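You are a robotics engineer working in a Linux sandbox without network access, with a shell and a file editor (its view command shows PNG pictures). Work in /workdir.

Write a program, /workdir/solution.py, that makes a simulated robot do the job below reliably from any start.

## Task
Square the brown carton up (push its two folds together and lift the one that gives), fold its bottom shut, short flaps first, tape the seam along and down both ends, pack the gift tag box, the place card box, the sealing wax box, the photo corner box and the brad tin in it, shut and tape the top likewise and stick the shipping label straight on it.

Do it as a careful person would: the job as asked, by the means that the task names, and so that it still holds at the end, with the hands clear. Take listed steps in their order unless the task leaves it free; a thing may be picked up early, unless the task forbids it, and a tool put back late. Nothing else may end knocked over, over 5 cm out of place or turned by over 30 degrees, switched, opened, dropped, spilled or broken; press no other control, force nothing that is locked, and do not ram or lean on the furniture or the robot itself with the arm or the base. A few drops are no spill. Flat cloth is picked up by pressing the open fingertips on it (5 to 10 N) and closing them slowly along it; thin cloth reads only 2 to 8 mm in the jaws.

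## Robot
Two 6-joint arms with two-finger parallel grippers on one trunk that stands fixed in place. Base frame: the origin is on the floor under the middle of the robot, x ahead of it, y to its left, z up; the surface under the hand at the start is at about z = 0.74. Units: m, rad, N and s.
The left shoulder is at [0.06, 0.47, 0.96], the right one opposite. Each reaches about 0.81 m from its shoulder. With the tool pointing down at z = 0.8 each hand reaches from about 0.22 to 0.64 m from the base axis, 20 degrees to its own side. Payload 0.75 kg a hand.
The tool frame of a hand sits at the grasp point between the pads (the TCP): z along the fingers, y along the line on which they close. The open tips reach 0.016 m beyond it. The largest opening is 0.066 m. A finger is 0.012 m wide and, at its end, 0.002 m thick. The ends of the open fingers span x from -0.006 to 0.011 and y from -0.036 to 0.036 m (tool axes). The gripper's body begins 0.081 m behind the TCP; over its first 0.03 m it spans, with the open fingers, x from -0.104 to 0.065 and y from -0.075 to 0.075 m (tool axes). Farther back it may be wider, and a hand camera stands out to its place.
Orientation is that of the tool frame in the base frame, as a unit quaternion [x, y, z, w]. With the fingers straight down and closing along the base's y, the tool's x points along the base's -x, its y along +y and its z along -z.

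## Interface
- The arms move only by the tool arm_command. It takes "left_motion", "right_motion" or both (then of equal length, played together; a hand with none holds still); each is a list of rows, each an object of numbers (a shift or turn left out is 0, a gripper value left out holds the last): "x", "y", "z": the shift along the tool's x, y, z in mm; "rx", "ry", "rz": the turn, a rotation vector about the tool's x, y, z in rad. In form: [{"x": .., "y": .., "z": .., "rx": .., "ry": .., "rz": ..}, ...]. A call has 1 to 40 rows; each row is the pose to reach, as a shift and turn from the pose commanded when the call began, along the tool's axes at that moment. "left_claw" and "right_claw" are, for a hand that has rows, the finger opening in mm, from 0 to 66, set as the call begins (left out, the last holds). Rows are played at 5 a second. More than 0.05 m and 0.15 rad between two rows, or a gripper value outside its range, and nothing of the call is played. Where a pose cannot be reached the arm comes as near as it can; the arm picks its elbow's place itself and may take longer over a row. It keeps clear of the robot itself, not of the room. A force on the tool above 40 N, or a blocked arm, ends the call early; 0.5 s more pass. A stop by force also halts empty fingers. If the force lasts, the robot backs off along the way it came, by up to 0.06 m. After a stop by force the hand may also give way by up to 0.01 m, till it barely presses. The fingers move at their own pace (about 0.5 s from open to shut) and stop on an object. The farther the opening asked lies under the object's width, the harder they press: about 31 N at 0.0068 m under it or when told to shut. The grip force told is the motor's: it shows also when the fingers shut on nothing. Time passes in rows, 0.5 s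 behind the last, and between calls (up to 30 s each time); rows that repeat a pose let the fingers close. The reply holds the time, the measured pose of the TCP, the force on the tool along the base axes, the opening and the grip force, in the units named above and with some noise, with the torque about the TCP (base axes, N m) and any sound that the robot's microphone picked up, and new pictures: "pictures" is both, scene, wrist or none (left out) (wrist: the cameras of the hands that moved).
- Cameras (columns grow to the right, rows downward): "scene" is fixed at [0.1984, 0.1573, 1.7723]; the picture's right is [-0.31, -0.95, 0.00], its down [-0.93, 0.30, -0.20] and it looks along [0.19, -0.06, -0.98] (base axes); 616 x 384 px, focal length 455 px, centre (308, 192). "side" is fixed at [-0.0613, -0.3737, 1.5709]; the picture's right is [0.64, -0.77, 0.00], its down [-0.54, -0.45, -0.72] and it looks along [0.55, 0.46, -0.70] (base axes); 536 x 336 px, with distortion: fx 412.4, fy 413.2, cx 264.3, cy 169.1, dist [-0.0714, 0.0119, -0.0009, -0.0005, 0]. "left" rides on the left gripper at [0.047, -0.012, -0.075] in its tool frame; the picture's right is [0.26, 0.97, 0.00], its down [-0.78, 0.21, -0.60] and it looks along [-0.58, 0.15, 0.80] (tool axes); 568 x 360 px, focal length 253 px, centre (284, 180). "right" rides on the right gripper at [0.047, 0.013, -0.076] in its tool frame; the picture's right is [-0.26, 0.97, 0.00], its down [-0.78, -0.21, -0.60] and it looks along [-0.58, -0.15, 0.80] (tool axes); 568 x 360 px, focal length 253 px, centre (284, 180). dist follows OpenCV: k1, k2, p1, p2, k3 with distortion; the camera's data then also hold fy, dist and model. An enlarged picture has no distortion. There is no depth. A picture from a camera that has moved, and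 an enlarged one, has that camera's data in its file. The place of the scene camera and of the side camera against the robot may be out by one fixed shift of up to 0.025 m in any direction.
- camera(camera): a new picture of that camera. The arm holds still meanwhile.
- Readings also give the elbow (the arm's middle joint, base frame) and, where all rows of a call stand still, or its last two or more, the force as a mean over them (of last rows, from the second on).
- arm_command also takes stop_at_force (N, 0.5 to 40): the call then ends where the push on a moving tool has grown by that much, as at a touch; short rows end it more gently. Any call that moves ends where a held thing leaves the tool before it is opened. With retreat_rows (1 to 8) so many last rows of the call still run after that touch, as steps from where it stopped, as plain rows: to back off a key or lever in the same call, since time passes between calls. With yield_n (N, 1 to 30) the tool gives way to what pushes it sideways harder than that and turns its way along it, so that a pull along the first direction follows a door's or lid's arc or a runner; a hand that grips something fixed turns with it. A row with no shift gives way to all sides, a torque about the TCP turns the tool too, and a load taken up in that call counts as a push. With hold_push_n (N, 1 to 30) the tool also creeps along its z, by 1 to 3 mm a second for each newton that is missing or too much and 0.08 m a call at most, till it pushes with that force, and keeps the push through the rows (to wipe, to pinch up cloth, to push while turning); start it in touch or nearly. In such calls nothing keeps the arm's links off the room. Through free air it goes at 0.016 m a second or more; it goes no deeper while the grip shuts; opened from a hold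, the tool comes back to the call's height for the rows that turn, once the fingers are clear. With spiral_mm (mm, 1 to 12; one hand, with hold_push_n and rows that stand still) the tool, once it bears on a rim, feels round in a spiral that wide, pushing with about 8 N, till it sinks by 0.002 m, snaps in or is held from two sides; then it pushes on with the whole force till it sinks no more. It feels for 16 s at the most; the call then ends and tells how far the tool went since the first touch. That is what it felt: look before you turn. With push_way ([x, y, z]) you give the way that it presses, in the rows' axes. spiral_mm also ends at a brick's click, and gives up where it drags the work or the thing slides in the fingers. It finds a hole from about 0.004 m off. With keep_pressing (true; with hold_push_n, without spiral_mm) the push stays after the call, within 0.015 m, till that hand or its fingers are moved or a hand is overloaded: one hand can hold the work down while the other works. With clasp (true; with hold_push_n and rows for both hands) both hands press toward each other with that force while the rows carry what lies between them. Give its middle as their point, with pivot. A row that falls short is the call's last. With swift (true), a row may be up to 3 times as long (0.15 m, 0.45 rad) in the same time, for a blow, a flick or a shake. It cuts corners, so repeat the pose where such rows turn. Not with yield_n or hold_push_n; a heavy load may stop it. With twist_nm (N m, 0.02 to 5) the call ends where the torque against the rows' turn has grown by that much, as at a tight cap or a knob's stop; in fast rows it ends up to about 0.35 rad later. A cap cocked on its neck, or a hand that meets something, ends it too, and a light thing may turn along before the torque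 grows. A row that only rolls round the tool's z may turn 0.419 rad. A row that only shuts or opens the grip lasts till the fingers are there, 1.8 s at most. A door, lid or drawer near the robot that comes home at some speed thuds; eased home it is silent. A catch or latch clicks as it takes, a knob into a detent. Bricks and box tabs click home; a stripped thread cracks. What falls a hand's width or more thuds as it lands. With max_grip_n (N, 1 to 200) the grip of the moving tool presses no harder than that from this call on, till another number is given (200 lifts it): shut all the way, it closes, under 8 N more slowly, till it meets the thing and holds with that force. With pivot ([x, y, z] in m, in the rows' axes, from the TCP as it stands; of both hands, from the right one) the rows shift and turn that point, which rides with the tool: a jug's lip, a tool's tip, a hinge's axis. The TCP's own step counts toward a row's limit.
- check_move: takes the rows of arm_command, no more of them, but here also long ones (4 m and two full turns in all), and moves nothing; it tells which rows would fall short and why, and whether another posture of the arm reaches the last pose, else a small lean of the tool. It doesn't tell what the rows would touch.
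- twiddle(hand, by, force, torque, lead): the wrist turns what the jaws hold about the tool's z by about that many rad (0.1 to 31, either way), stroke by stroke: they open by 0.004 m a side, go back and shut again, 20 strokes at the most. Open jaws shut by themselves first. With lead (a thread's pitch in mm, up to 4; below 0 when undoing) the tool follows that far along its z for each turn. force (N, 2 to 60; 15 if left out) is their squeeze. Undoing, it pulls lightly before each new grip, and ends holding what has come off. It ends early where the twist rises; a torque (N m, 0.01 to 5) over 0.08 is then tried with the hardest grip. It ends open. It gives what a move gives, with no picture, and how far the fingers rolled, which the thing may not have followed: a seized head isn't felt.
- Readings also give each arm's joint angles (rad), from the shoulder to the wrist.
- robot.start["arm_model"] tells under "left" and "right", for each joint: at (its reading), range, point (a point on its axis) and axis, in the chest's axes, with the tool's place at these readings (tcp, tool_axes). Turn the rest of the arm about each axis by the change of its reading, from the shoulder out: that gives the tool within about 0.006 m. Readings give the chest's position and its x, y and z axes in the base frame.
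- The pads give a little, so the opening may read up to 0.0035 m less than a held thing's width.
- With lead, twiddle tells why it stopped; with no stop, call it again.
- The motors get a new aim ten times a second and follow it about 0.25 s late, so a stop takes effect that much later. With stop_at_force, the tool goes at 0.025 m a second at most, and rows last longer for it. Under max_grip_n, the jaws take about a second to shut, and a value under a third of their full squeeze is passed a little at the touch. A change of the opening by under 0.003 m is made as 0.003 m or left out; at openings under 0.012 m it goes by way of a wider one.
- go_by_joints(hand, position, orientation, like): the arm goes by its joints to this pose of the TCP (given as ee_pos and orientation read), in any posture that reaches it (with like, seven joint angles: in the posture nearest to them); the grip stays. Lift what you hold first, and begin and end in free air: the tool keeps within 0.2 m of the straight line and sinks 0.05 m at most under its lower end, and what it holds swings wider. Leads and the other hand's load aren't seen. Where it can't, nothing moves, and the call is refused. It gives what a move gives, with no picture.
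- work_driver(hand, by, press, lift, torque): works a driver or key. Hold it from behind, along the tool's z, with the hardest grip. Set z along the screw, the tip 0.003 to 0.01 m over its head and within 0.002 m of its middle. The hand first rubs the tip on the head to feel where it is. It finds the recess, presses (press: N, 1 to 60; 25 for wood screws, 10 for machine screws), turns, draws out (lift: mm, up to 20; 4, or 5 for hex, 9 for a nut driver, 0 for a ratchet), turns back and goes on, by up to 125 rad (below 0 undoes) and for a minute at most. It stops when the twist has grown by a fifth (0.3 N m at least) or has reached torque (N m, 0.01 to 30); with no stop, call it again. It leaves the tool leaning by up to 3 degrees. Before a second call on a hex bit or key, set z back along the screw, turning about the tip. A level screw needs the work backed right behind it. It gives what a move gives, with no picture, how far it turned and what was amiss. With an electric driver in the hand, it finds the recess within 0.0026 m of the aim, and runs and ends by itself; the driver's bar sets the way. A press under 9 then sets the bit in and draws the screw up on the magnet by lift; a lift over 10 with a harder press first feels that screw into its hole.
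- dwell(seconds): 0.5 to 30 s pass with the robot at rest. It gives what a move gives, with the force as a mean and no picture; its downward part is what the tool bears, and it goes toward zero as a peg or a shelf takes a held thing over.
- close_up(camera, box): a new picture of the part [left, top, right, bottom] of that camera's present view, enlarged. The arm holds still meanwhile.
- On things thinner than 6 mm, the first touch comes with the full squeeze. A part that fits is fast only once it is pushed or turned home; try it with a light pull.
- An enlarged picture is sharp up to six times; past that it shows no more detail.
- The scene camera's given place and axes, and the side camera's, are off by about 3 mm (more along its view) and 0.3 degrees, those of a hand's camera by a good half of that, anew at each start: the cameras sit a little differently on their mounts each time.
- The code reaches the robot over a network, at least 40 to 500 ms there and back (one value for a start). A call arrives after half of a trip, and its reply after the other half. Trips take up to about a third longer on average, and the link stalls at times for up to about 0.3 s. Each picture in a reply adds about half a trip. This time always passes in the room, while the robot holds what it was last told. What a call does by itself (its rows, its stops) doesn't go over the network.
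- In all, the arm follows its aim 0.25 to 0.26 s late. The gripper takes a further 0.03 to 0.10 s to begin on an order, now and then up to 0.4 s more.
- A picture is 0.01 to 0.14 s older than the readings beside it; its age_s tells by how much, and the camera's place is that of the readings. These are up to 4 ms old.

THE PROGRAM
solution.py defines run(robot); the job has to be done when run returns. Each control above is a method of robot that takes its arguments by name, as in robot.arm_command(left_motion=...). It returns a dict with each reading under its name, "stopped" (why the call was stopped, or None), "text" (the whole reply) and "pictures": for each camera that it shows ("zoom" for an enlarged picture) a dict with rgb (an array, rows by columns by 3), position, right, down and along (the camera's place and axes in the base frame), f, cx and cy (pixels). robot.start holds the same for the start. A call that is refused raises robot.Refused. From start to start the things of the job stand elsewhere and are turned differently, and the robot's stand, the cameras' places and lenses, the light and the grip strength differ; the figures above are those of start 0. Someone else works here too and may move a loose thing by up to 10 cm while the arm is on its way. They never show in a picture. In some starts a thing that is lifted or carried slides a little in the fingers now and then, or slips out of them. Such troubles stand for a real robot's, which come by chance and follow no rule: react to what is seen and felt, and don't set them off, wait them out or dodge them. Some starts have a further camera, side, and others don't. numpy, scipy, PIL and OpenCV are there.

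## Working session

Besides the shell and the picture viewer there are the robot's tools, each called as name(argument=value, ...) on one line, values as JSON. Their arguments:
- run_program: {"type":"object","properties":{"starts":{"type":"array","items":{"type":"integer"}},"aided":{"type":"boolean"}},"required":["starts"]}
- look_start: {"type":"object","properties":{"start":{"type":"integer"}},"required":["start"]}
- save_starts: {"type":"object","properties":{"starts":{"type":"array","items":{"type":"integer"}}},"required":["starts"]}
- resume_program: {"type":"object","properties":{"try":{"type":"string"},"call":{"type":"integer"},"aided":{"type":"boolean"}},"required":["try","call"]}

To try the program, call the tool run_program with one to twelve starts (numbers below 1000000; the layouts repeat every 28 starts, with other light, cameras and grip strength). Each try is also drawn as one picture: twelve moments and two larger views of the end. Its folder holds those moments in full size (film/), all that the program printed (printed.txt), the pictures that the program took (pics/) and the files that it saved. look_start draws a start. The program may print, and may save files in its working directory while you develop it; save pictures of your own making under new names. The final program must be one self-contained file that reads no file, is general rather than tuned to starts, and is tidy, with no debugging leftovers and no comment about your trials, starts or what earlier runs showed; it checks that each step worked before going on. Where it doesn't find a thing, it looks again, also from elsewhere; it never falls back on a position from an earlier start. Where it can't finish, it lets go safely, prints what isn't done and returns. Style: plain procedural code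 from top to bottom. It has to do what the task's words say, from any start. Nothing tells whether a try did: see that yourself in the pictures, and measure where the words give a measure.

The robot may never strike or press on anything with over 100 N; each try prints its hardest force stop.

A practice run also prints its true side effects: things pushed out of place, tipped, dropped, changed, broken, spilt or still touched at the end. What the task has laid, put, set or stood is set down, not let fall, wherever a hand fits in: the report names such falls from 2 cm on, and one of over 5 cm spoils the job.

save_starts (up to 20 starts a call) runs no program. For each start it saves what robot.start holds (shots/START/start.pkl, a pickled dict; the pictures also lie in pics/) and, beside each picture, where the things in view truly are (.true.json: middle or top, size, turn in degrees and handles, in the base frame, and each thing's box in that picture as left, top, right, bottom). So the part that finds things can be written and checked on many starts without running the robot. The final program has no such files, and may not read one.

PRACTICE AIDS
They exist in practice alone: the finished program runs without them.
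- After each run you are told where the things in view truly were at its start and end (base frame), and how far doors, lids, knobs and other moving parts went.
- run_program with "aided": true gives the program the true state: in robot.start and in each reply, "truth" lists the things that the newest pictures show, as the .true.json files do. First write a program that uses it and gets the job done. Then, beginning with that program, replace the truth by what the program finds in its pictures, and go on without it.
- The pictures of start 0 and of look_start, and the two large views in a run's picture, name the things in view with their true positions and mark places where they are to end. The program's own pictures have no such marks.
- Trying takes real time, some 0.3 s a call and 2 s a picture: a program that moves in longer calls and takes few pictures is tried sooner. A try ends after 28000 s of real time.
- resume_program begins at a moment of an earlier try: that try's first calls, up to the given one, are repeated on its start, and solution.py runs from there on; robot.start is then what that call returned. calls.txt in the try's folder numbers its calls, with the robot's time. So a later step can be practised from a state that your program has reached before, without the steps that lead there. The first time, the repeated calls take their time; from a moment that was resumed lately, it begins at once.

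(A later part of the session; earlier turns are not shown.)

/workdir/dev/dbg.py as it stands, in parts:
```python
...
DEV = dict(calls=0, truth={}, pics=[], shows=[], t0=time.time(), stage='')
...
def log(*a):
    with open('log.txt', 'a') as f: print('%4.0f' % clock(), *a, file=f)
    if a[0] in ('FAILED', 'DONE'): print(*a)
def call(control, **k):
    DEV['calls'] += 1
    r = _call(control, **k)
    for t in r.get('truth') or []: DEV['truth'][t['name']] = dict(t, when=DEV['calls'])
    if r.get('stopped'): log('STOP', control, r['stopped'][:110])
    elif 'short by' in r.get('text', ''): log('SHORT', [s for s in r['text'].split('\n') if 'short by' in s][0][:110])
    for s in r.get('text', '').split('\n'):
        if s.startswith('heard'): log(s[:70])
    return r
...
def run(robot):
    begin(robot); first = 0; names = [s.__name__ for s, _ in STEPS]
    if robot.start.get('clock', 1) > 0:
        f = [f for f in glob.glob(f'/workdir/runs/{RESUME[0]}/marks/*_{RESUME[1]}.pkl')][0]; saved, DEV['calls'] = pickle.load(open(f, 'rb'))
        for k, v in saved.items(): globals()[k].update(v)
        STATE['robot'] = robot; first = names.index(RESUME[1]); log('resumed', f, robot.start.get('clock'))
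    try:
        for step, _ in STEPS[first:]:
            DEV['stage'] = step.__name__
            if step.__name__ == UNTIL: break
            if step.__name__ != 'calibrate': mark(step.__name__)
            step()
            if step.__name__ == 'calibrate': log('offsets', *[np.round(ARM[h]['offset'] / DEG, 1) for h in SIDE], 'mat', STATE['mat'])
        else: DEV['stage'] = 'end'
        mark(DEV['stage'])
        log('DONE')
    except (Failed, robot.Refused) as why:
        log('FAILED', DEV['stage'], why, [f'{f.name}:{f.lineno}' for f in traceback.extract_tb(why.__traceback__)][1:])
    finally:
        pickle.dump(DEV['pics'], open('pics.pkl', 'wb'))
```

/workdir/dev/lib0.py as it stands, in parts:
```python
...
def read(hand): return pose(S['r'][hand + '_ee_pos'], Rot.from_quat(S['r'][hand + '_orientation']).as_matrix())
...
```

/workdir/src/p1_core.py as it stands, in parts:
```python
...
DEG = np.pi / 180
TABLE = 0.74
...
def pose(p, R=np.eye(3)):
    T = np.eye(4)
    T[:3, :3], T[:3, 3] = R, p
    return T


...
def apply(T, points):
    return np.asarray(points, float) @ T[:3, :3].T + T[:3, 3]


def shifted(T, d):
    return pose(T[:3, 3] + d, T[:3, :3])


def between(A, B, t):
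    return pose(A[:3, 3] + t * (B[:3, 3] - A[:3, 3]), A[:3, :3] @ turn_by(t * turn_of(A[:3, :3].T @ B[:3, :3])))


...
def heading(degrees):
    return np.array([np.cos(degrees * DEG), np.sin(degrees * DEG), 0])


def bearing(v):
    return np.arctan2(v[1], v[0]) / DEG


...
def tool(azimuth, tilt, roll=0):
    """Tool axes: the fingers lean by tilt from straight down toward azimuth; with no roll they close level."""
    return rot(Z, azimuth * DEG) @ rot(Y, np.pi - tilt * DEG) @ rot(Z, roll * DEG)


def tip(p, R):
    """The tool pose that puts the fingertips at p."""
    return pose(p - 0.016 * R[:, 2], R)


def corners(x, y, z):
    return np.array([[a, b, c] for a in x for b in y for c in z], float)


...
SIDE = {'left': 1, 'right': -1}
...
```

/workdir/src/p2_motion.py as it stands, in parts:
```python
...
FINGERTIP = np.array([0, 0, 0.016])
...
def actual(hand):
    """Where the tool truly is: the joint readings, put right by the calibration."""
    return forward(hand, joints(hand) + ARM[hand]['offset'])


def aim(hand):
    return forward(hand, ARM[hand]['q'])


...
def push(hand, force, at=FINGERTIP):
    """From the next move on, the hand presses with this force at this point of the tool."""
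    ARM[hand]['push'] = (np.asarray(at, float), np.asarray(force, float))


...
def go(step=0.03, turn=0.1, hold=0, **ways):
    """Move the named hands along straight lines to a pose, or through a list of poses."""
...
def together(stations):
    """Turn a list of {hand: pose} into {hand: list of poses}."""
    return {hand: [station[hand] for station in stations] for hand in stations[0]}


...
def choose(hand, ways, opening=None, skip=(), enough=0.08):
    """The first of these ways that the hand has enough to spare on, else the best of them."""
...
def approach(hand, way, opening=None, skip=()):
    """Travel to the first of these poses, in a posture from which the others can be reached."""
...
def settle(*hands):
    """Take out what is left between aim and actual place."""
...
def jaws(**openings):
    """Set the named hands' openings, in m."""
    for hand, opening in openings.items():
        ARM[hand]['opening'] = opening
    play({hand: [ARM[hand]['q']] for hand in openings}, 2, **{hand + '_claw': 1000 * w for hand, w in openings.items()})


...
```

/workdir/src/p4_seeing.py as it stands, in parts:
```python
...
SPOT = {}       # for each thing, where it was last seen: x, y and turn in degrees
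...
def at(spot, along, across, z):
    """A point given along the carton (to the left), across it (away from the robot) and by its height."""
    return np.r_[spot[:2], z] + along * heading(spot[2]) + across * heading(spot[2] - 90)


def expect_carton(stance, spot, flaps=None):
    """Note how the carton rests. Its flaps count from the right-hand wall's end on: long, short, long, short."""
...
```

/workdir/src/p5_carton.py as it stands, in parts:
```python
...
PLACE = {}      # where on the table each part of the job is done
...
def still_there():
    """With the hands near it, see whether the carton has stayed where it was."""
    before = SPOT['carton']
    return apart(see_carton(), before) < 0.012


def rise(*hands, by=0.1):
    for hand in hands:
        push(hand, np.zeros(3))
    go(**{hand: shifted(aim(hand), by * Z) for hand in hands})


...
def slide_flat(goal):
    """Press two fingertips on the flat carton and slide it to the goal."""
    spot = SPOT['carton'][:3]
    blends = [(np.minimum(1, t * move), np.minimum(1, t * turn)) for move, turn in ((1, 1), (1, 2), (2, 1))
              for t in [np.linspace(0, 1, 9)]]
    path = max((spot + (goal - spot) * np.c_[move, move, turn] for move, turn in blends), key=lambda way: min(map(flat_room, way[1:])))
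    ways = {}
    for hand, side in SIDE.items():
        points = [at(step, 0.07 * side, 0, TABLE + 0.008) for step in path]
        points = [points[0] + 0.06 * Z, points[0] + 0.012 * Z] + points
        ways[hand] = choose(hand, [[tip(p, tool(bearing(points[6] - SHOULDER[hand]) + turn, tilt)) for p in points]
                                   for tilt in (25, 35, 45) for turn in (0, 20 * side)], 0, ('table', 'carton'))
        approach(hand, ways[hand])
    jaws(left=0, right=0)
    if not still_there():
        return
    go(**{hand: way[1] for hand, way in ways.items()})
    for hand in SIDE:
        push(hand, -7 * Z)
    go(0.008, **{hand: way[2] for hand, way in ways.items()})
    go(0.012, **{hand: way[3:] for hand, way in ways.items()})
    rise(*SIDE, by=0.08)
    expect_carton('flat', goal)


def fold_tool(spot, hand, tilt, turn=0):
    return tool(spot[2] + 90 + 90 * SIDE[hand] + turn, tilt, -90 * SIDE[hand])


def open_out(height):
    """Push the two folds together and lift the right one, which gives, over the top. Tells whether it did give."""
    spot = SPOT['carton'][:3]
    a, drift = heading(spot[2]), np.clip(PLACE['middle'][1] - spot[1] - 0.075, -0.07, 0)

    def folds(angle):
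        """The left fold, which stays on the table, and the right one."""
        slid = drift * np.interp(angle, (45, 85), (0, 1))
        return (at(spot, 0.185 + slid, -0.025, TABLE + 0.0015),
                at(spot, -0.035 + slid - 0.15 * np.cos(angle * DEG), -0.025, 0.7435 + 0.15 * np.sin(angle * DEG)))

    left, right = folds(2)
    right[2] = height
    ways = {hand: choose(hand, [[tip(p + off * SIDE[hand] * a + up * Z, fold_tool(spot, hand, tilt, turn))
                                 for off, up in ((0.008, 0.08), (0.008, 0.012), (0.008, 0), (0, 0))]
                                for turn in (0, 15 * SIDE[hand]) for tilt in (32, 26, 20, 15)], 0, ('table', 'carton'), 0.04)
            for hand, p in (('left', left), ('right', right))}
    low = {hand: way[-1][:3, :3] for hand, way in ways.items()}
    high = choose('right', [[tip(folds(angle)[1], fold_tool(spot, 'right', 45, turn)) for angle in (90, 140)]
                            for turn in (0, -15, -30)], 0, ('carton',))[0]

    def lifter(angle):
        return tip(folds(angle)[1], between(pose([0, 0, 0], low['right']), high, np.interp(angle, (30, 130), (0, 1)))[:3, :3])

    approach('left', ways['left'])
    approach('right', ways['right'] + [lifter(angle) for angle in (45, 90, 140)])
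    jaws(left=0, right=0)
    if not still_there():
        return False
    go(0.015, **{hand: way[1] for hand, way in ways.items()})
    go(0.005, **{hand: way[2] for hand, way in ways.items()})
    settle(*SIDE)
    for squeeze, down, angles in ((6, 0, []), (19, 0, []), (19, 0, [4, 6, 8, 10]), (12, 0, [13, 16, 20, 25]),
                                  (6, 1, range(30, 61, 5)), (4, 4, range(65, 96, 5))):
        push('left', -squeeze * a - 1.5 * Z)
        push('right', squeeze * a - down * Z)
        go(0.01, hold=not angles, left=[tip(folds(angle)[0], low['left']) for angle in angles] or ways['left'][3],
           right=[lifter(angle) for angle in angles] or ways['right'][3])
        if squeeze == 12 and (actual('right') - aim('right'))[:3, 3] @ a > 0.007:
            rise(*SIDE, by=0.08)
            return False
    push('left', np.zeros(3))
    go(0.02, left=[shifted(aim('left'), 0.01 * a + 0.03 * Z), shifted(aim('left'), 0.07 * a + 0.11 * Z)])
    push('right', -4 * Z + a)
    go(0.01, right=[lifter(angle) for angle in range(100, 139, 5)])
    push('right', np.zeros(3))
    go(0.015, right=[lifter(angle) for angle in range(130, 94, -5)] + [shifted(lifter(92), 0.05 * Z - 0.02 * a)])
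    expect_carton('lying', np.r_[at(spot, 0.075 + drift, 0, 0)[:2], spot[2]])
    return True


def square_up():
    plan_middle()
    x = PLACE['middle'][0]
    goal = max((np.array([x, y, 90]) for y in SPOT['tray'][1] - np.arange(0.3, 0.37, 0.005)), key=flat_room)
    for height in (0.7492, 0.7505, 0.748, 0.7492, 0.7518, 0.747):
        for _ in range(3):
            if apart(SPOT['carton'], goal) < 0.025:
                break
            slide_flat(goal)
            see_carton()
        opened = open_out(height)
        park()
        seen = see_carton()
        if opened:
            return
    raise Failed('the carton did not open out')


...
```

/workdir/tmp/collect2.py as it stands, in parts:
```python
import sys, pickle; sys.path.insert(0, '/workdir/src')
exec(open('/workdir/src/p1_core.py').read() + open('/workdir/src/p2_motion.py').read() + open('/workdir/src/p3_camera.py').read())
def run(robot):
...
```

```bash
cd /workdir && python3 - <<'E'
import re
s=open('src/p1_core.py').read()
s=s.replace('''def corners(x, y, z):''','''def touch(p, R):
    """The tool pose that puts the shut fingertips over p, with their lowest corner at its height."""
    return tip(p - (corners((-0.004, 0.008), (-0.002, 0.002), (0,)) @ R[2]).min() * Z, R)


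def corners(x, y, z):''',1)
open('src/p1_core.py','w').write(s)
s=open('src/p5_carton.py').read()
s=s.replace("points = [at(step, 0.07 * side, 0, TABLE + 0.008) for step in path]","points = [at(step, 0.07 * side, 0, TABLE + 0.012) for step in path]")
s=s.replace("[[tip(p, tool(bearing(points[6]","[[touch(p, tool(bearing(points[6]")
s=s.replace("push(hand, -7 * Z)\n    go(0.008","push(hand, -6 * Z)\n    go(0.008")
a=s.index("def open_out"); b=s.index("def square_up")
s=s[:a]+'''def open_out(height):
    """Push the two folds together and lift the right one, which gives, over the top. Tells whether it did give."""
    spot = SPOT['carton'][:3]
    a, drift = heading(spot[2]), np.clip(PLACE['middle'][1] - spot[1] - 0.075, -0.07, 0)

    def folds(angle, squeeze=0.0):
        """The left fold, which stays on the table, and the right one; the hands aim into them by squeeze."""
        slid, across = drift * np.interp(angle, (45, 85), (0, 1)), -0.025 - squeeze / 2
        sunk = np.interp(angle, (20, 60, 100, 130), (0, 0.006, 0.006, 0))
        return (at(spot, 0.185 + slid - squeeze, across, TABLE + 0.0015),
                at(spot, -0.037 + slid + squeeze - 0.15 * np.cos(angle * DEG), across,
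                   max(height, 0.7435 - sunk + 0.15 * np.sin(angle * DEG))))

    ways = {hand: choose(hand, [[tip(p + off * SIDE[hand] * a + up * Z, fold_tool(spot, hand, tilt, turn))
                                 for off, up in ((0.008, 0.08), (0.008, 0.012), (0.008, 0), (0, 0))]
                                for turn in (0, 15 * SIDE[hand]) for tilt in (32, 26, 20, 15)], 0, ('table', 'carton'), 0.04)
            for hand, p in zip(SIDE, folds(0))}
    low = {hand: pose([0, 0, 0], way[-1][:3, :3]) for hand, way in ways.items()}
    high = choose('right', [[tip(folds(angle)[1], fold_tool(spot, 'right', 45, turn)) for angle in (90, 140)]
                            for turn in (0, -15, -30)], 0, ('carton',))[0]

    def hands(angle):
        left, right = folds(angle, np.interp(angle, (2, 15, 30, 95, 110), (0.015, 0.012, 0.005, 0.004, 0.002)))
        lean = between(low['right'], high, np.interp(angle, (30, 130), (0, 1)))
        return dict(left=tip(left, low['left'][:3, :3]), right=tip(right, lean[:3, :3]))

    approach('left', ways['left'])
    approach('right', ways['right'] + [hands(angle)['right'] for angle in (45, 90, 140)])
    jaws(left=0, right=0)
    if not still_there():
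        return False
    go(0.015, **{hand: way[1] for hand, way in ways.items()})
    go(0.005, **{hand: way[2] for hand, way in ways.items()})
    settle(*SIDE)
    go(0.005, **together([{hand: way[3] for hand, way in ways.items()}, hands(0)]))
    go(0.01, **together([hands(angle) for angle in np.arange(5, 21, 2.5)]))
    if (actual('right') - aim('right'))[:3, 3] @ a > -0.003:
        rise(*SIDE, by=0.08)
        return False
    go(0.01, **together([hands(angle) for angle in np.arange(22.5, 96, 2.5)]))
    go(0.02, left=[shifted(aim('left'), 0.01 * a + 0.03 * Z), shifted(aim('left'), 0.07 * a + 0.11 * Z)])
    go(0.015, right=[hands(angle)['right'] for angle in (*range(100, 146, 5), *range(135, 94, -5))]
       + [shifted(hands(92)['right'], 0.05 * Z - 0.02 * a)])
    expect_carton('lying', np.r_[at(spot, 0.075 + drift, 0, 0)[:2], spot[2]])
    return True


'''+s[b:]
open('src/p5_carton.py','w').write(s)
E
ls runs/091_start8/ runs/091_start8/marks; grep MARK runs/091_start8/printed.txt; cp runs/091_start8/printed.txt runs/091_start8/log.txt; cp runs/091_start17/printed.txt runs/091_start17/log.txt; ./mk 091_start8 square_up
```

```text
runs/091_start8/:
calls.txt
film
film.png
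marks
moves.txt
pics
pics.pkl
printed.txt
show_001.jpg
show_002.jpg
show_003.jpg
show_004.jpg
show_005.jpg
show_006.jpg
show_007.jpg
show_008.jpg
show_009.jpg
solution.py

runs/091_start8/marks:
00059.4_look_round.pkl
00059.4_square_up.pkl
  59 MARK look_round call 39 real 37
  59 MARK square_up call 45 real 43
  59 MARK square_up call 45 real 43
```

resume_program(try="091_start8", call=45, aided=true)

```text
start 8: the program ran to its end; ended at 97 s after 20 calls; force stops 1, the hardest at 40 N; side effects: order carton right is still touched; order carton back is still touched; order carton left is still touched; picture: runs/092_start8/film.png
truly, at the start (base frame, m): brown carton middle [0.48, 0.19, 0.742], turned -90.0 degrees; gift tag box middle [0.57, 0.49, 0.759], turned -93.0 degrees; brown carton inside top [0.438, 0.19, 0.818], turned -90.0 degrees; place card box middle [0.57, 0.4, 0.76], turned -87.0 degrees; sealing wax box middle [0.435, 0.49, 0.757], turned -87.0 degrees; photo corner box middle [0.46, 0.4, 0.758], turned -93.0 degrees; brad tin middle [0.38, 0.4, 0.756], turned -90.0 degrees; shipping label middle [0.464, -0.325, 0.815], turned -90.0 degrees; brown carton back bottom flap middle [0.394, 0.04, 0.751], turned to 0.0 degrees (shut 90.0, open 0.0); brown carton back wall middle [0.48, 0.04, 0.751], turned to 178.0 degrees (shut 90.0, open 0.0); brown carton front bottom flap middle [0.394, 0.19, 0.742], turned to 0.0 degrees (shut 90.0, open 0.0); order tray middle [0.485, 0.445, 0.745], turned -90.0 degrees; brown carton left bottom flap middle [0.398, 0.225, 0.748], turned to 0.0 degrees (shut 90.0, open 0.0); brown carton left wall middle [0.48, 0.225, 0.748], turned to 2.0 degrees (shut 90.0, open 0.0);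 brown carton back top flap middle [0.567, 0.04, 0.751], turned to 0.0 degrees (shut 90.0, open 0.0); blue tape gun middle [0.496, -0.164, 0.769], turned 0.0 degrees
truly, at the end (base frame, m): brown carton middle [0.4, 0.184, 0.744], turned -90.0 degrees; gift tag box middle [0.57, 0.49, 0.759], turned -93.0 degrees; brown carton inside top [0.359, 0.185, 0.821], turned -90.0 degrees; place card box middle [0.57, 0.4, 0.76], turned -87.0 degrees; sealing wax box middle [0.435, 0.49, 0.757], turned -87.0 degrees; photo corner box middle [0.46, 0.4, 0.758], turned -93.0 degrees; brad tin middle [0.38, 0.4, 0.756], turned -90.0 degrees; shipping label middle [0.464, -0.325, 0.815], turned -90.0 degrees; brown carton left wall middle [0.401, 0.248, 0.804], turned to 49.9 degrees (shut 90.0, open 0.0); brown carton left bottom flap middle [0.318, 0.248, 0.804], turned to -0.0 degrees (shut 90.0, open 0.0); brown carton right wall middle [0.401, 0.025, 0.805], turned to 49.9 degrees (shut 90.0, open 0.0); brown carton right bottom flap middle [0.318, 0.025, 0.806], turned to 0.1 degrees (shut 90.0, open 0.0); brown carton back wall middle [0.401, 0.09, 0.865], turned to 130.1 degrees (shut 90.0, open 0.0); brown carton left top flap middle [0.483, 0.248, 0.803], turned to -0.0 degrees (shut 90.0, open 0.0); brown carton front bottom flap middle [0.314, 0.184, 0.745], turned to 0.3 degrees (shut 90.0, open 0.0); brown carton back bottom flap middle [0.315, 0.09, 0.865], turned to 0.0 degrees (shut 90.0, open 0.0)
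truly, parts that move: brown carton back bottom flap turns from 90 (shut) to 0 (open) degrees: 0 at the start, 0 to 0 on the way, 0 at the end; brown carton back wall turns from 90 (shut) to 0 (open) degrees: 178 at the start, 129.5 to 178 on the way, 130.1 at the end; brown carton front bottom flap turns from 90 (shut) to 0 (open) degrees: 0 at the start, 0 to 0.3 on the way, 0.3 at the end; brown carton left bottom flap turns from 90 (shut) to 0 (open) degrees: 0 at the start, 0 to 0 on the way, -0 at the end; brown carton left wall turns from 90 (shut) to 0 (open) degrees: 2 at the start, 2 to 50.5 on the way, 49.9 at the end; brown carton back top flap turns from 90 (shut) to 0 (open) degrees: 0 at the start, 0 to 0 on the way, 0 at the end; brown carton front top flap turns from 90 (shut) to 0 (open) degrees: 0 at the start, 0 to 0.1 on the way, 0.1 at the end; brown carton left top flap turns from 90 (shut) to 0 (open) degrees: 0 at the start, 0 to 0 on the way, -0 at the end
FAILED square_up stopped in row 16 (left hand): the force on the tool passed its limit at 40 N (the readings are from after the stop); the commanded pose is now the measured one ['square_up:1200', 'open_out:1182', 'go:430', 'play:1297', 'play:388', 'carry_on:401']
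```

```bash
cd /workdir && cat runs/092_start8/log.txt runs/092_start8/moves.txt
```

```text
  59 resumed /workdir/runs/091_start8/marks/00059.4_square_up.pkl 64.0
  59 MARK square_up call 45 real 30
  71 carton 0 flat [485 118] 90.2 [90  0  0  0  0] m0.58 d [0 2] 
  78 carton 1 flat [404 120] 90.5 [90  0  0  0  0] m0.50 d [ 4 -1] 
  84 carton 2 flat [404 120] 90.0 [90  0  0  0  0] m0.84 d [0 0] 
  95 STOP arm_command stopped in row 16 (left hand): the force on the tool passed its limit at 40 N (the readings are from after the
  97 FAILED square_up stopped in row 16 (left hand): the force on the tool passed its limit at 40 N (the readings are from after the stop); the commanded pose is now the measured one ['square_up:1200', 'open_out:1182', 'go:430', 'play:1297', 'play:388', 'carry_on:401']
  71.4 48 l [486 186 815] err [ 1.9 -1.1  0.1] push [0. 0. 0.] F [-10.   7.   1.] w0.0
  71.4 48 r [486  46 815] err [-0.5  1.7 -0.8] push [0. 0. 0.] F [-5. -6.  3.] w0.0
  72.9 50 l [486 186 767] err [-1.8  0.  -0.6] push [0. 0. 0.] F [ 4. -3.  4.] w0.0
  72.9 50 r [486  46 767] err [-1.7 -0.9 -2.3] push [0. 0. 0.] F [3. 4. 5.] w0.0
  73.9 51 l [486 186 755] err [-4.4  3.3 -1.2] push [-0. -0. -6.] F [-6.  2. 26.] w0.0
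  73.9 51 r [486  46 755] err [-2.7 -2.4 -0.1] push [-0. -0. -6.] F [ -7. -10.  23.] w0.0
  77.0 52 l [400 191 755] err [ 2.4  2.5 -1.1] push [-0. -0. -6.] F [11. -8.  2.] w0.0
  77.0 52 r [400  51 755] err [ 7.8 -6.   0.2] push [-0. -0. -6.] F [14. 12.  6.] w0.0
  78.5 53 l [400 191 835] err [-0.1 -1.   1. ] push [0. 0. 0.] F [-1.  2. -8.] w0.0
  78.5 53 r [400  51 835] err [-0.3  1.2 -0.8] push [0. 0. 0.] F [ 2.  3. -6.] w0.0
  83.9 57 l [378 313 821] err [0.3 0.2 1.4] push [0. 0. 0.] F [ 9. -1. -4.] w0.0
  83.9 57 r [381 -75 829] err [0.2 1.  0.4] push [0. 0. 0.] F [ 9.  8. -4.] w0.0
  85.9 59 l [378 313 754] err [0.5 0.8 0.5] push [0. 0. 0.] F [-3.  1.  4.] w0.0
  85.9 59 r [381 -75 761] err [-2.1 -1.5 -2. ] push [0. 0. 0.] F [-3. -3.  5.] w0.0
  87.2 60 l [378 313 741] err [1.  0.5 0.3] push [0. 0. 0.] F [-6. -0.  5.] w0.0
  87.2 60 r [381 -75 749] err [ 0.6 -0.9 -1. ] push [0. 0. 0.] F [-1. -2.  5.] w0.0
  89.0 61 l [370 290 741] err [ 8.2 14.6 -1.3] push [0. 0. 0.] F [ 9. 17. -1.] w0.0
  89.0 61 r [373 -52 749] err [ 10.8 -14.3  -3. ] push [0. 0. 0.] F [-11. -26.  11.] w0.0
  91.1 62 l [373 295 741] err [ 2.7  8.8 -1. ] push [0. 0. 0.] F [-4. 11. -2.] w0.0
  91.1 62 r [376 -49 795] err [  9.3 -14.7  -6.8] push [0. 0. 0.] F [ -0. -14.  -7.] w0.0
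```

View /workdir/runs/092_start8/film.png

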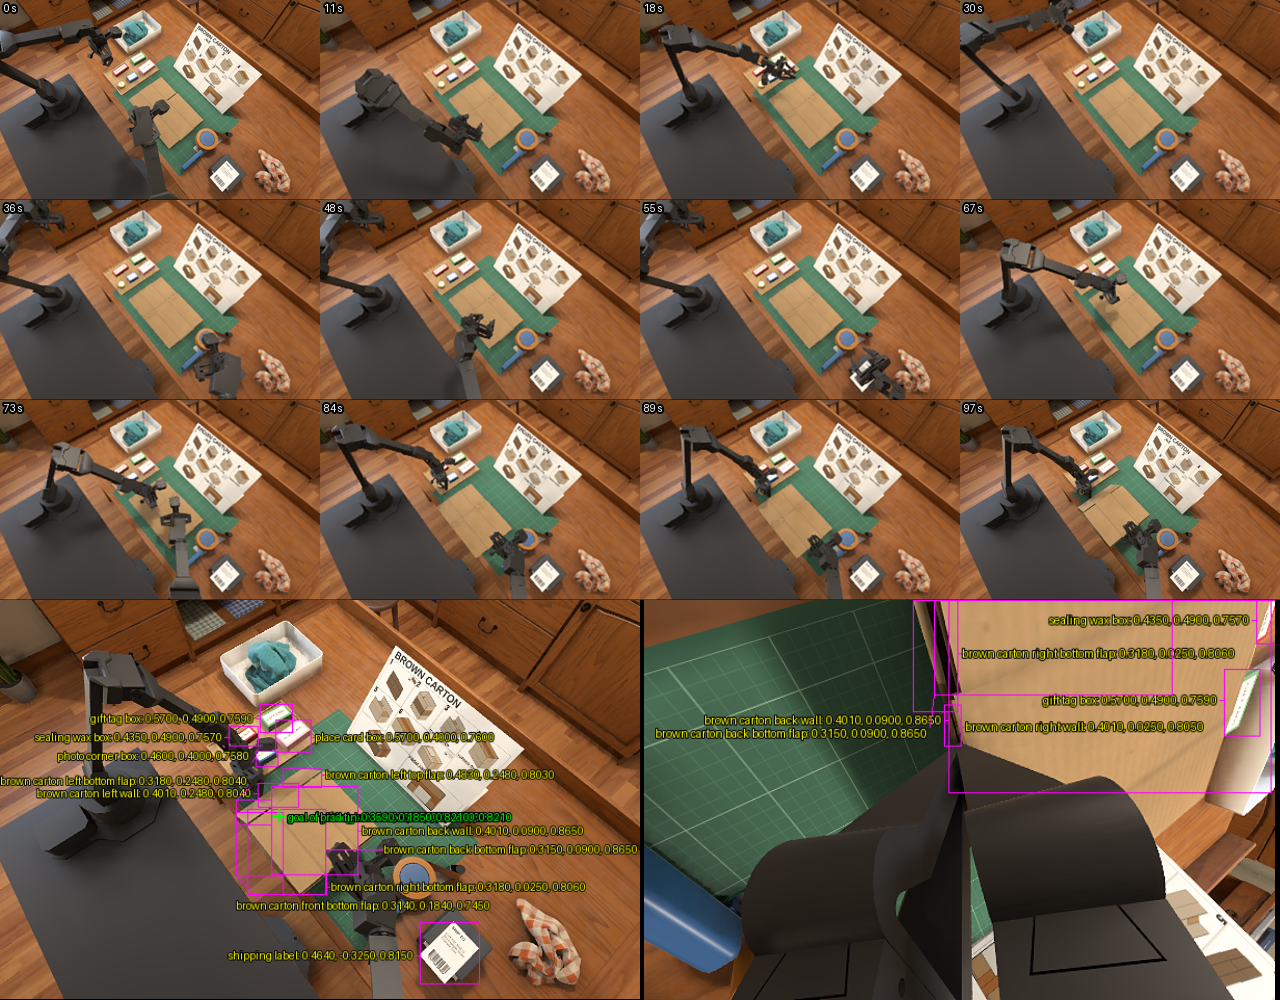

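```bash
cd /workdir && python3 - <<'E'
s=open('src/p5_carton.py').read()
s=s.replace("np.interp(angle, (45, 85), (0, 1)), -0.025","np.interp(angle, (60, 90), (0, 1)), -0.025")
s=s.replace("across, TABLE + 0.0015),","across, TABLE + np.interp(angle, (25, 70), (0.0018, 0.0055))),")
open('src/p5_carton.py','w').write(s)
s=open('dev/dbg.py').read()
s=s.replace("log('STOP', control, r['stopped'][:110])","log('STOP', control, r['stopped'][:75], *[f\"{h[0]} {np.round(apply(actual(h), FINGERTIP) * 1000).astype(int)} F{np.round(r[h + '_wrist_force']).astype(int)}\" for h in SIDE])")
s=s.replace("log('FAILED', DEV['stage'], why,","log('FAILED', DEV['stage'], str(why)[:80],")
open('dev/dbg.py','w').write(s)
E
./mk 091_start8 square_up
```

```text
  59 MARK square_up call 45 real 43
```

resume_program(try="091_start8", call=45)

```text
start 8: the program ran to its end; ended at 106 s after 24 calls; force stops 1, the hardest at 40 N; side effects: order carton right is still touched; order carton back is still touched; order carton left is still touched; order carton does not stay where it was left; picture: runs/093_start8/film.png
truly, at the start (base frame, m): brown carton middle [0.48, 0.19, 0.742], turned -90.0 degrees; gift tag box middle [0.57, 0.49, 0.759], turned -93.0 degrees; brown carton inside top [0.438, 0.19, 0.818], turned -90.0 degrees; place card box middle [0.57, 0.4, 0.76], turned -87.0 degrees; sealing wax box middle [0.435, 0.49, 0.757], turned -87.0 degrees; photo corner box middle [0.46, 0.4, 0.758], turned -93.0 degrees; brad tin middle [0.38, 0.4, 0.756], turned -90.0 degrees; shipping label middle [0.464, -0.325, 0.815], turned -90.0 degrees; brown carton back bottom flap middle [0.394, 0.04, 0.751], turned to 0.0 degrees (shut 90.0, open 0.0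); brown carton back wall middle [0.48, 0.04, 0.751], turned to 178.0 degrees (shut 90.0, open 0.0); brown carton front bottom flap middle [0.394, 0.19, 0.742], turned to 0.0 degrees (shut 90.0, open 0.0); order tray middle [0.485, 0.445, 0.745], turned -90.0 degrees; brown carton left bottom flap middle [0.398, 0.225, 0.748], turned to 0.0 degrees (shut 90.0, open 0.0); brown carton left wall middle [0.48, 0.225, 0.748], turned to 2.0 degrees (shut 90.0, open 0.0); brown carton back top flap middle [0.567, 0.04, 0.751], turned to 0.0 degrees (shut 90.0, open 0.0); blue tape gun middle [0.496, -0.164, 0.769], turned 0.0 degrees
truly, at the end (base frame, m): brown carton middle [0.421, 0.116, 0.749], turned -87.0 degrees; gift tag box middle [0.57, 0.49, 0.759], turned -93.0 degrees; brown carton inside top [0.379, 0.108, 0.826], turned -87.0 degrees; place card box middle [0.57, 0.4, 0.76], turned -87.0 degrees; sealing wax box middle [0.435, 0.49, 0.757], turned -87.0 degrees; photo corner box middle [0.46, 0.4, 0.758], turned -93.0 degrees; brad tin middle [0.38, 0.4, 0.756], turned -90.0 degrees; shipping label middle [0.464, -0.325, 0.815], turned -90.0 degrees; brown carton left wall middle [0.412, 0.274, 0.815], turned to 133.1 degrees (shut 90.0, open 0.0); brown carton right wall middle [0.424, 0.052, 0.803], turned to 133.1 degrees (shut 90.0, open 0.0); brown carton left bottom flap middle [0.33, 0.27, 0.815], turned to -0.0 degrees (shut 90.0, open 0.0); brown carton right bottom flap middle [0.342, 0.048, 0.803], turned to 0.1 degrees (shut 90.0, open 0.0); brown carton back wall middle [0.415, 0.211, 0.869], turned to 46.9 degrees (shut 90.0, open 0.0); brown carton back bottom flap middle [0.329, 0.206, 0.869], turned to 0.1 degrees (shut 90.0, open 0.0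); brown carton right top flap middle [0.507, 0.057, 0.803], turned to 0.0 degrees (shut 90.0, open 0.0); brown carton left top flap middle [0.494, 0.279, 0.815], turned to -0.0 degrees (shut 90.0, open 0.0)
truly, parts that move: brown carton back bottom flap turns from 90 (shut) to 0 (open) degrees: 0 at the start, 0 to 0.1 on the way, 0.1 at the end; brown carton back wall turns from 90 (shut) to 0 (open) degrees: 178 at the start, 45 to 178 on the way, 46.9 at the end; brown carton front bottom flap turns from 90 (shut) to 0 (open) degrees: 0 at the start, 0 to 0.1 on the way, 0 at the end; brown carton left bottom flap turns from 90 (shut) to 0 (open) degrees: 0 at the start, 0 to 0 on the way, -0 at the end; brown carton left wall turns from 90 (shut) to 0 (open) degrees: 2 at the start, 2 to 135 on the way, 133.1 at the end; brown carton back top flap turns from 90 (shut) to 0 (open) degrees: 0 at the start, 0 to 0.1 on the way, 0.1 at the end; brown carton left top flap turns from 90 (shut) to 0 (open) degrees: 0 at the start, 0 to 0 on the way, -0 at the end; brown carton front top flap turns from 90 (shut) to 0 (open) degrees: 0 at the start, 0 to 0.1 on the way, 0.1 at the end
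FAILED square_up stopped in row 10 (right hand): the force on the tool passed its limit at 40 N ( ['square_up:1200', 'open_out:1184', 'go:430', 'play:1297', 'play:388', 'carry_on:401']
```

```bash
cd /workdir && cat runs/093_start8/log.txt; tail -n +13 runs/093_start8/moves.txt
```

```text
  59 resumed /workdir/runs/091_start8/marks/00059.4_square_up.pkl 64.0
  59 MARK square_up call 45 real 0
  71 carton 0 flat [485 118] 90.2 [90  0  0  0  0] m0.58 d [0 2] 
  78 carton 1 flat [403 118] 90.2 [90  0  0  0  0] m0.51 d [ 3 -3] 
  84 carton 2 flat [404 119] 90.2 [90  0  0  0  0] m0.85 d [1 1] 
 105 STOP arm_command stopped in row 10 (right hand): the force on the tool passed its limit at 4 l [379 321 851] F[0 3 0] r [402 102 859] F[ 8 11  0]
 106 FAILED square_up stopped in row 10 (right hand): the force on the tool passed its limit at 40 N ( ['square_up:1200', 'open_out:1184', 'go:430', 'play:1297', 'play:388', 'carry_on:401']
  85.5 59 l [377 311 754] err [-0.7  1.2  0.3] push [0. 0. 0.] F [-5.  0.  4.] w0.0
  85.5 59 r [379 -77 761] err [ 0.6 -0.3  0.8] push [0. 0. 0.] F [2. 2. 5.] w0.0
  86.8 60 l [377 311 742] err [ 1.2  1.7 -1. ] push [0. 0. 0.] F [-8.  2.  5.] w0.0
  86.8 60 r [379 -77 749] err [-1.1 -1.7 -2.1] push [0. 0. 0.] F [-4. -3.  5.] w0.0
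  87.7 61 l [377 311 742] err [ 1.9 -1.   1.1] push [0. 0. 0.] F [10. -0. -8.] w0.0
  87.7 61 r [379 -77 749] err [1.4 0.2 1. ] push [0. 0. 0.] F [ 7.  7. -8.] w0.0
  88.5 62 l [377 311 742] err [-1.3 -0.5  0.2] push [0. 0. 0.] F [ 3. -2.  2.] w0.0
  88.5 62 r [379 -77 749] err [ 0.7 -1.7  0.5] push [0. 0. 0.] F [2. 2. 3.] w0.0
  89.4 63 r [379 -77 749] err [-0.5 -0.4 -1. ] push [0. 0. 0.] F [-8. -8.  3.] w0.0
  91.3 64 l [370 288 742] err [ 4.7 14.7 -1.4] push [0. 0. 0.] F [ 7. 21.  0.] w0.0
  91.3 64 r [371 -54 749] err [  7.7 -14.8  -3.9] push [0. 0. 0.] F [-10. -26.  10.] w0.0
  93.5 65 l [373 294 742] err [-0.9  9.3 -1.3] push [0. 0. 0.] F [-10.  13.  -0.] w0.0
  93.5 65 r [374 -50 795] err [  7.7 -14.4  -7.8] push [0. 0. 0.] F [ -0. -16.  -6.] w0.0
 100.2 66 l [376 229 745] err [ 1.3  6.9 -2.9] push [0. 0. 0.] F [-8. 14.  3.] w0.0
 100.2 66 r [377  28 887] err [ 11.8 -10.4  -5.9] push [0. 0. 0.] F [ -9. -22.   1.] w0.0
 102.3 67 l [375 299 855] err [-3.2 -1.  -1.2] push [0. 0. 0.] F [ 0. -2. -6.] w0.0
```

```bash
cd /workdir && sed -i 's/for angle in (\*range(100, 146, 5), \*range(135, 94, -5))\]/for angle in (*range(100, 141, 5), *range(130, 94, -5))]/' src/p5_carton.py && ./mk
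```

```text
(no output)
```

run_program(starts=[8,17], aided=true)

```text
start 8: the program ran to its end; ended at 106 s after 69 calls; force stops 1, the hardest at 40 N; side effects: order carton right is still touched; order carton back is still touched; order carton left is still touched; picture: runs/094_start8/film.png
truly, at the start (base frame, m): brown carton middle [0.48, 0.19, 0.742], turned -90.0 degrees; gift tag box middle [0.57, 0.49, 0.759], turned -93.0 degrees; brown carton inside top [0.438, 0.19, 0.818], turned -90.0 degrees; place card box middle [0.57, 0.4, 0.76], turned -87.0 degrees; sealing wax box middle [0.435, 0.49, 0.757], turned -87.0 degrees; photo corner box middle [0.46, 0.4, 0.758], turned -93.0 degrees; brad tin middle [0.38, 0.4, 0.756], turned -90.0 degrees; shipping label middle [0.464, -0.325, 0.815], turned -90.0 degrees; brown carton back bottom flap middle [0.394, 0.04, 0.751], turned to 0.0 degrees (shut 90.0, open 0.0); brown carton back wall middle [0.48, 0.04, 0.751], turned to 178.0 degrees (shut 90.0, open 0.0); brown carton front bottom flap middle [0.394, 0.19, 0.742], turned to 0.0 degrees (shut 90.0, open 0.0); order tray middle [0.485, 0.445, 0.745], turned -90.0 degrees; brown carton left bottom flap middle [0.398, 0.225, 0.748], turned to 0.0 degrees (shut 90.0, open 0.0); brown carton left wall middle [0.48, 0.225, 0.748], turned to 2.0 degrees (shut 90.0, open 0.0); brown carton back top flap middle [0.567, 0.04, 0.751], turned to 0.0 degrees (shut 90.0, open 0.0); blue tape gun middle [0.496, -0.164, 0.769], turned 0.0 degrees
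truly, at the end (base frame, m): brown carton middle [0.437, 0.115, 0.75], turned -87.0 degrees; gift tag box middle [0.57, 0.49, 0.759], turned -93.0 degrees; brown carton inside top [0.395, 0.107, 0.827], turned -87.0 degrees; place card box middle [0.57, 0.4, 0.76], turned -87.0 degrees; sealing wax box middle [0.435, 0.49, 0.757], turned -87.0 degrees; photo corner box middle [0.46, 0.4, 0.758], turned -93.0 degrees; brad tin middle [0.38, 0.4, 0.756], turned -90.0 degrees; shipping label middle [0.464, -0.325, 0.815], turned -90.0 degrees; brown carton left wall middle [0.429, 0.274, 0.817], turned to 134.3 degrees (shut 90.0, open 0.0); brown carton right wall middle [0.44, 0.052, 0.802], turned to 134.3 degrees (shut 90.0, open 0.0); brown carton left bottom flap middle [0.347, 0.27, 0.817], turned to -0.0 degrees (shut 90.0, open 0.0); brown carton right bottom flap middle [0.358, 0.048, 0.802], turned to 0.1 degrees (shut 90.0, open 0.0); brown carton back wall middle [0.432, 0.211, 0.869], turned to 45.7 degrees (shut 90.0, open 0.0); brown carton right top flap middle [0.522, 0.056, 0.802], turned to 0.0 degrees (shut 90.0, open 0.0); brown carton back bottom flap middle [0.346, 0.207, 0.869], turned to 0.1 degrees (shut 90.0, open 0.0); brown carton left top flap middle [0.511, 0.278, 0.817], turned to -0.0 degrees (shut 90.0, open 0.0)
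truly, parts that move: brown carton back bottom flap turns from 90 (shut) to 0 (open) degrees: 0 at the start, 0 to 0.1 on the way, 0.1 at the end; brown carton back wall turns from 90 (shut) to 0 (open) degrees: 178 at the start, 45 to 178 on the way, 45.7 at the end; brown carton front bottom flap turns from 90 (shut) to 0 (open) degrees: 0 at the start, 0 to 0.1 on the way, 0.1 at the end; brown carton left bottom flap turns from 90 (shut) to 0 (open) degrees: 0 at the start, 0 to 0 on the way, -0 at the end; brown carton left wall turns from 90 (shut) to 0 (open) degrees: 2 at the start, 2 to 135 on the way, 134.3 at the end; brown carton back top flap turns from 90 (shut) to 0 (open) degrees: 0 at the start, 0 to 0 on the way, 0 at the end; brown carton front top flap turns from 90 (shut) to 0 (open) degrees: 0 at the start, 0 to 0 on the way, 0 at the end; brown carton left top flap turns from 90 (shut) to 0 (open) degrees: 0 at the start, 0 to 0 on the way, -0 at the end
FAILED square_up stopped in row 10 (right hand): the force on the tool passed its limit at 40 N ( ['square_up:1200', 'open_out:1184', 'go:430', 'play:1297', 'play:388', 'carry_on:401']

start 17: the program ran to its end; ended at 91 s after 68 calls; force stops 1, the hardest at 40 N; side effects: order carton right is still touched; order carton left is still touched; picture: runs/094_start17/film.png
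truly, at the start (base frame, m): gift tag box middle [0.566, 0.382, 0.759], turned -91.0 degrees; brown carton inside top [0.451, 0.074, 0.818], turned -121.0 degrees; place card box middle [0.569, 0.292, 0.76], turned -85.0 degrees; sealing wax box middle [0.431, 0.377, 0.757], turned -85.0 degrees; photo corner box middle [0.459, 0.288, 0.758], turned -91.0 degrees; brad tin middle [0.379, 0.285, 0.756], turned -88.0 degrees; shipping label middle [0.474, -0.436, 0.815], turned -90.0 degrees; brown carton back bottom flap middle [0.336, -0.032, 0.751], turned to 0.0 degrees (shut 90.0, open 0.0); brown carton back wall middle [0.41, -0.077, 0.751], turned to 178.0 degrees (shut 90.0, open 0.0); brown carton back top flap middle [0.484, -0.121, 0.751], turned to 0.0 degrees (shut 90.0, open 0.0); brown carton front bottom flap middle [0.413, 0.096, 0.742], turned to 0.0 degrees (shut 90.0, open 0.0); brown carton left bottom flap middle [0.434, 0.124, 0.748], turned to 0.0 degrees (shut 90.0, open 0.0); brown carton left wall middle [0.505, 0.082, 0.748], turned to 2.0 degrees (shut 90.0, open 0.0); brown carton front top flap middle [0.561, 0.007, 0.742], turned to 0.0 degrees (shut 90.0, open 0.0); blue tape gun middle [0.52, -0.252, 0.769], turned 15.0 degrees; order tray middle [0.482, 0.334, 0.745], turned -88.0 degrees
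truly, at the end (base frame, m): brown carton middle [0.429, 0.125, 0.777], turned -93.0 degrees; gift tag box middle [0.572, 0.388, 0.759], turned -92.0 degrees; brown carton inside top [0.388, 0.151, 0.849], turned -93.0 degrees; place card box middle [0.573, 0.299, 0.76], turned -86.0 degrees; sealing wax box middle [0.437, 0.387, 0.757], turned -86.0 degrees; photo corner box middle [0.463, 0.297, 0.758], turned -92.0 degrees; brad tin middle [0.383, 0.296, 0.756], turned -89.0 degrees; shipping label middle [0.474, -0.436, 0.815], turned -90.0 degrees; brown carton left wall middle [0.43, 0.16, 0.772], turned to 2.0 degrees (shut 90.0, open 0.0); brown carton right wall middle [0.42, -0.05, 0.838], turned to 2.0 degrees (shut 90.0, open 0.0); brown carton left bottom flap middle [0.348, 0.164, 0.772], turned to 0.0 degrees (shut 90.0, open 0.0); brown carton right bottom flap middle [0.338, -0.046, 0.838], turned to 0.0 degrees (shut 90.0, open 0.0); brown carton back wall middle [0.422, -0.014, 0.833], turned to 178.0 degrees (shut 90.0, open 0.0); brown carton front bottom flap middle [0.342, 0.129, 0.777], turned to 0.1 degrees (shut 90.0, open 0.0); brown carton left top flap middle [0.513, 0.156, 0.772], turned to 0.0 degrees (shut 90.0, open 0.0); order tray middle [0.488, 0.343, 0.745], turned -89.0 degrees
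truly, parts that move: brown carton back bottom flap turns from 90 (shut) to 0 (open) degrees: 0 at the start, 0 to 0 on the way, 0 at the end; brown carton back wall turns from 90 (shut) to 0 (open) degrees: 178 at the start, 178 to 178 on the way, 178 at the end; brown carton back top flap turns from 90 (shut) to 0 (open) degrees: 0 at the start, 0 to 0 on the way, 0 at the end; brown carton front bottom flap turns from 90 (shut) to 0 (open) degrees: 0 at the start, 0 to 0.1 on the way, 0.1 at the end; brown carton left bottom flap turns from 90 (shut) to 0 (open) degrees: 0 at the start, 0 to 0 on the way, 0 at the end; brown carton left wall turns from 90 (shut) to 0 (open) degrees: 2 at the start, 2 to 2 on the way, 2 at the end; brown carton front top flap turns from 90 (shut) to 0 (open) degrees: 0 at the start, 0 to 0 on the way, 0 at the end; brown carton left top flap turns from 90 (shut) to 0 (open) degrees: 0 at the start, 0 to 0 on the way, 0 at the end
FAILED square_up stopped in row 15 (right hand): the force on the tool passed its limit at 40 N ( ['square_up:1200', 'open_out:1182', 'go:430', 'play:1297', 'play:388', 'carry_on:401']
```

```bash
cd /workdir && for r in runs/094*; do tail -n +7 $r/log.txt; done; ./sh 094 -9 0 5 300
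```

```text
  54 carton 19 flat [448 -15] 59.0 [90  0  0  0  0] m0.91 d [-50 -15] 
  54 carton 20 flat [447 -16] 59.0 [90  0  0  0  0] m0.91 d [-1 -1] 
  54 MARK square_up call 45 real 47
  65 carton 21 flat [448 -15] 59.0 [90  0  0  0  0] m0.65 d [0 1] 
  72 carton 22 flat [406  24] 83.5 [90  0  0  0  0] m0.68 d [6 1] 
  77 carton 23 flat [406  25] 83.5 [90  0  0  0  0] m0.89 d [0 1] 
  89 STOP arm_command stopped in row 15 (right hand): the force on the tool passed its limit at 4 l [410 232 740] F[-2  3  2] r [ 390 -121  861] F[2 2 1]
  91 FAILED square_up stopped in row 15 (right hand): the force on the tool passed its limit at 40 N ( ['square_up:1200', 'open_out:1182', 'go:430', 'play:1297', 'play:388', 'carry_on:401']
  60 MARK square_up call 45 real 49
  71 carton 20 flat [486 119] 90.2 [90  0  0  0  0] m0.57 d [-1  3] 
  78 carton 21 flat [424 118] 90.2 [90  0  0  0  0] m0.53 d [ 4 -3] 
  84 carton 22 flat [424 120] 90.2 [90  0  0  0  0] m0.88 d [0 1] 
 105 STOP arm_command stopped in row 10 (right hand): the force on the tool passed its limit at 4 l [399 320 852] F[0 2 0] r [425 102 859] F[13 14  2]
 106 FAILED square_up stopped in row 10 (right hand): the force on the tool passed its limit at 40 N ( ['square_up:1200', 'open_out:1184', 'go:430', 'play:1297', 'play:388', 'carry_on:401']
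9
```

```bash
cd /workdir && tail -n 14 runs/094_start17/moves.txt; tail -n 12 runs/094_start8/moves.txt; grep -h "carton" runs/015_start5/printed.txt | head -20; cat runs/015_start5/solution.py | tail -30
```

```text
  72.1 53 r [400 -47 835] err [1.3 1.6 1.2] push [0. 0. 0.] F [-2.  0. -7.] w0.0
  76.6 57 l [403 219 822] err [-0.4 -0.   0.8] push [0. 0. 0.] F [ 8. -7. -5.] w0.0
  76.6 57 r [ 359 -167  829] err [ 0.2 -1.2 -0.2] push [0. 0. 0.] F [10.  5. -4.] w0.0
  78.4 59 l [403 219 754] err [ 0.9 -0.6  1.5] push [0. 0. 0.] F [ 1. -1.  4.] w0.0
  78.4 59 r [ 359 -167  761] err [-0.4 -0.9  0.7] push [0. 0. 0.] F [3. 1. 4.] w0.0
  79.5 60 l [403 219 742] err [0.  1.2 0.7] push [0. 0. 0.] F [ 1. -1.  6.] w0.0
  79.5 60 r [ 359 -167  749] err [-3.  -2.8 -2.6] push [0. 0. 0.] F [-6. -5.  5.] w0.0
  80.3 61 r [ 359 -167  749] err [2.  2.3 3. ] push [0. 0. 0.] F [-1. -2. -5.] w0.0
  81.3 62 r [ 359 -167  749] err [1.7 0.5 1.2] push [0. 0. 0.] F [-6. -4.  4.] w0.0
  82.0 63 r [ 359 -167  749] err [ 0.6 -1.  -1. ] push [0. 0. 0.] F [3. 2. 3.] w0.0
  83.8 64 l [393 197 742] err [ 8.3 14.5 -0.9] push [0. 0. 0.] F [-1. 17.  7.] w0.0
  83.8 64 r [ 354 -143  749] err [  4.1 -14.2  -7.3] push [0. 0. 0.] F [-10. -25.  11.] w0.0
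  85.8 65 l [396 202 742] err [ 7.  13.2 -1.8] push [0. 0. 0.] F [-4. 16.  6.] w0.0
  85.8 65 r [ 357 -140  795] err [  4.6 -12.7  -8.3] push [0. 0. 0.] F [ -4. -18.  -6.] w0.0
  86.9 60 r [399 -77 749] err [-0.9 -2.3 -2.1] push [0. 0. 0.] F [-4. -4.  5.] w0.0
  87.8 61 r [399 -77 749] err [2.7 2.4 0.9] push [0. 0. 0.] F [-8. -7.  4.] w0.0
  88.7 62 r [399 -77 749] err [-0.9 -2.2 -1. ] push [0. 0. 0.] F [ 9.  8. -7.] w0.0
  89.6 63 l [398 311 742] err [ 0.7 -0.   0.9] push [0. 0. 0.] F [10.  0. -7.] w0.0
  89.6 63 r [399 -77 749] err [-0.2 -0.3  0.6] push [0. 0. 0.] F [-8. -8.  4.] w0.0
  91.4 64 l [390 288 742] err [ 6.5 14.5  1.5] push [0. 0. 0.] F [ 8. 18.  0.] w0.0
  91.4 64 r [392 -54 749] err [  9.5 -15.1  -1. ] push [0. 0. 0.] F [-10. -26.  10.] w0.0
  93.7 65 l [393 294 742] err [2.  8.6 2. ] push [0. 0. 0.] F [-7. 10. -0.] w0.0
  93.7 65 r [394 -50 795] err [  7.6 -10.2  -2.2] push [0. 0. 0.] F [  0. -12.  -6.] w0.0
 100.4 66 l [396 229 745] err [ 0.9  8.  -3.3] push [0. 0. 0.] F [-9. 17.  3.] w0.0
 100.4 66 r [397  28 887] err [ 11.4 -11.4  -4.3] push [0. 0. 0.] F [-11. -26.   1.] w0.0
 102.5 67 l [396 299 855] err [-3.3 -1.7 -1.5] push [0. 0. 0.] F [ 2. -2. -6.] w0.0
import sys; sys.path.insert(0, '/workdir/dev')
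from lib import *
def run(robot):
    restore(robot, '012_start5', 'down')
    c = [0.43, 0.05, 0.82]
    RL = tool(-90, 32, -90); RR = tool(90, 32, 90)
    go(right=tip([0.37, -0.185, 0.86], tool(90, 19, 0)), left=pose(aim('left')[:3,3]+[0,0,0.1], aim('left')[:3,:3]))
    swing(right=tip([0.37, -0.185, 0.86], RR), left=tip([0.37, 0.23, 0.86], RL))
    go(right=tip([0.37, -0.185, 0.77], RR), left=tip([0.40, 0.23, 0.77], RL))
    go(left=tip([0.40, 0.23, 0.745], RL), right=tip([0.385, -0.18, 0.746], RR), step=0.008); rep('a')
    go(right=tip([0.385, -0.15, 0.746], RR), step=0.008); rep('a'); snap(c, 0.2); hinges()
    go(left=tip([0.40, 0.228, 0.742], RL), right=tip([0.385, -0.158, 0.746], RR), step=0.008)
    mark('down')
    for zl, zr in ((0.741, 0.744), (0.741, 0.746), (0.742, 0.748)):
        cy = things().get('brown carton', {'centre': [0.43, 0.11]})['centre']; y0 = cy[1] - 0.09; x = cy[0] - 0.02
        go(left=tip([x, 0.204 + y0, 0.75], RL), right=tip([x, -0.176 + y0, 0.765], RR), step=0.008)
        go(left=tip([x, 0.204 + y0, zl], RL), right=tip([x, -0.176 + y0, zr], RR), step=0.005)
        go(left=tip([x, 0.2 + y0, zl], RL), right=tip([x, -0.172 + y0, zr], RR), step=0.005); rep(f'touch {zr}'); snap(c, 0.2, ('right',))
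        d = 0.017
        r = go(left=tip([x - 0.008, 0.2 + y0 - d, zl], RL), right=tip([x - 0.008, -0.172 + y0 + d, zr], RR), step=0.005); rep('push')
        r = go(right=tip([x - 0.008, -0.172 + y0 + d + 0.004, zr + 0.02], RR), step=0.003); rep('lift')
        snap(c, 0.2); hinges()
        if things()['brown carton left wall']['now'] > 3: break
        go(right=tip([x - 0.008, -0.172 + y0 + d, zr], RR), step=0.005)
        go(left=tip([x, 0.206 + y0, 0.742], RL), right=tip([x, -0.178 + y0, zr], RR), step=0.005); snap(c, 0.2)
    finish()
```

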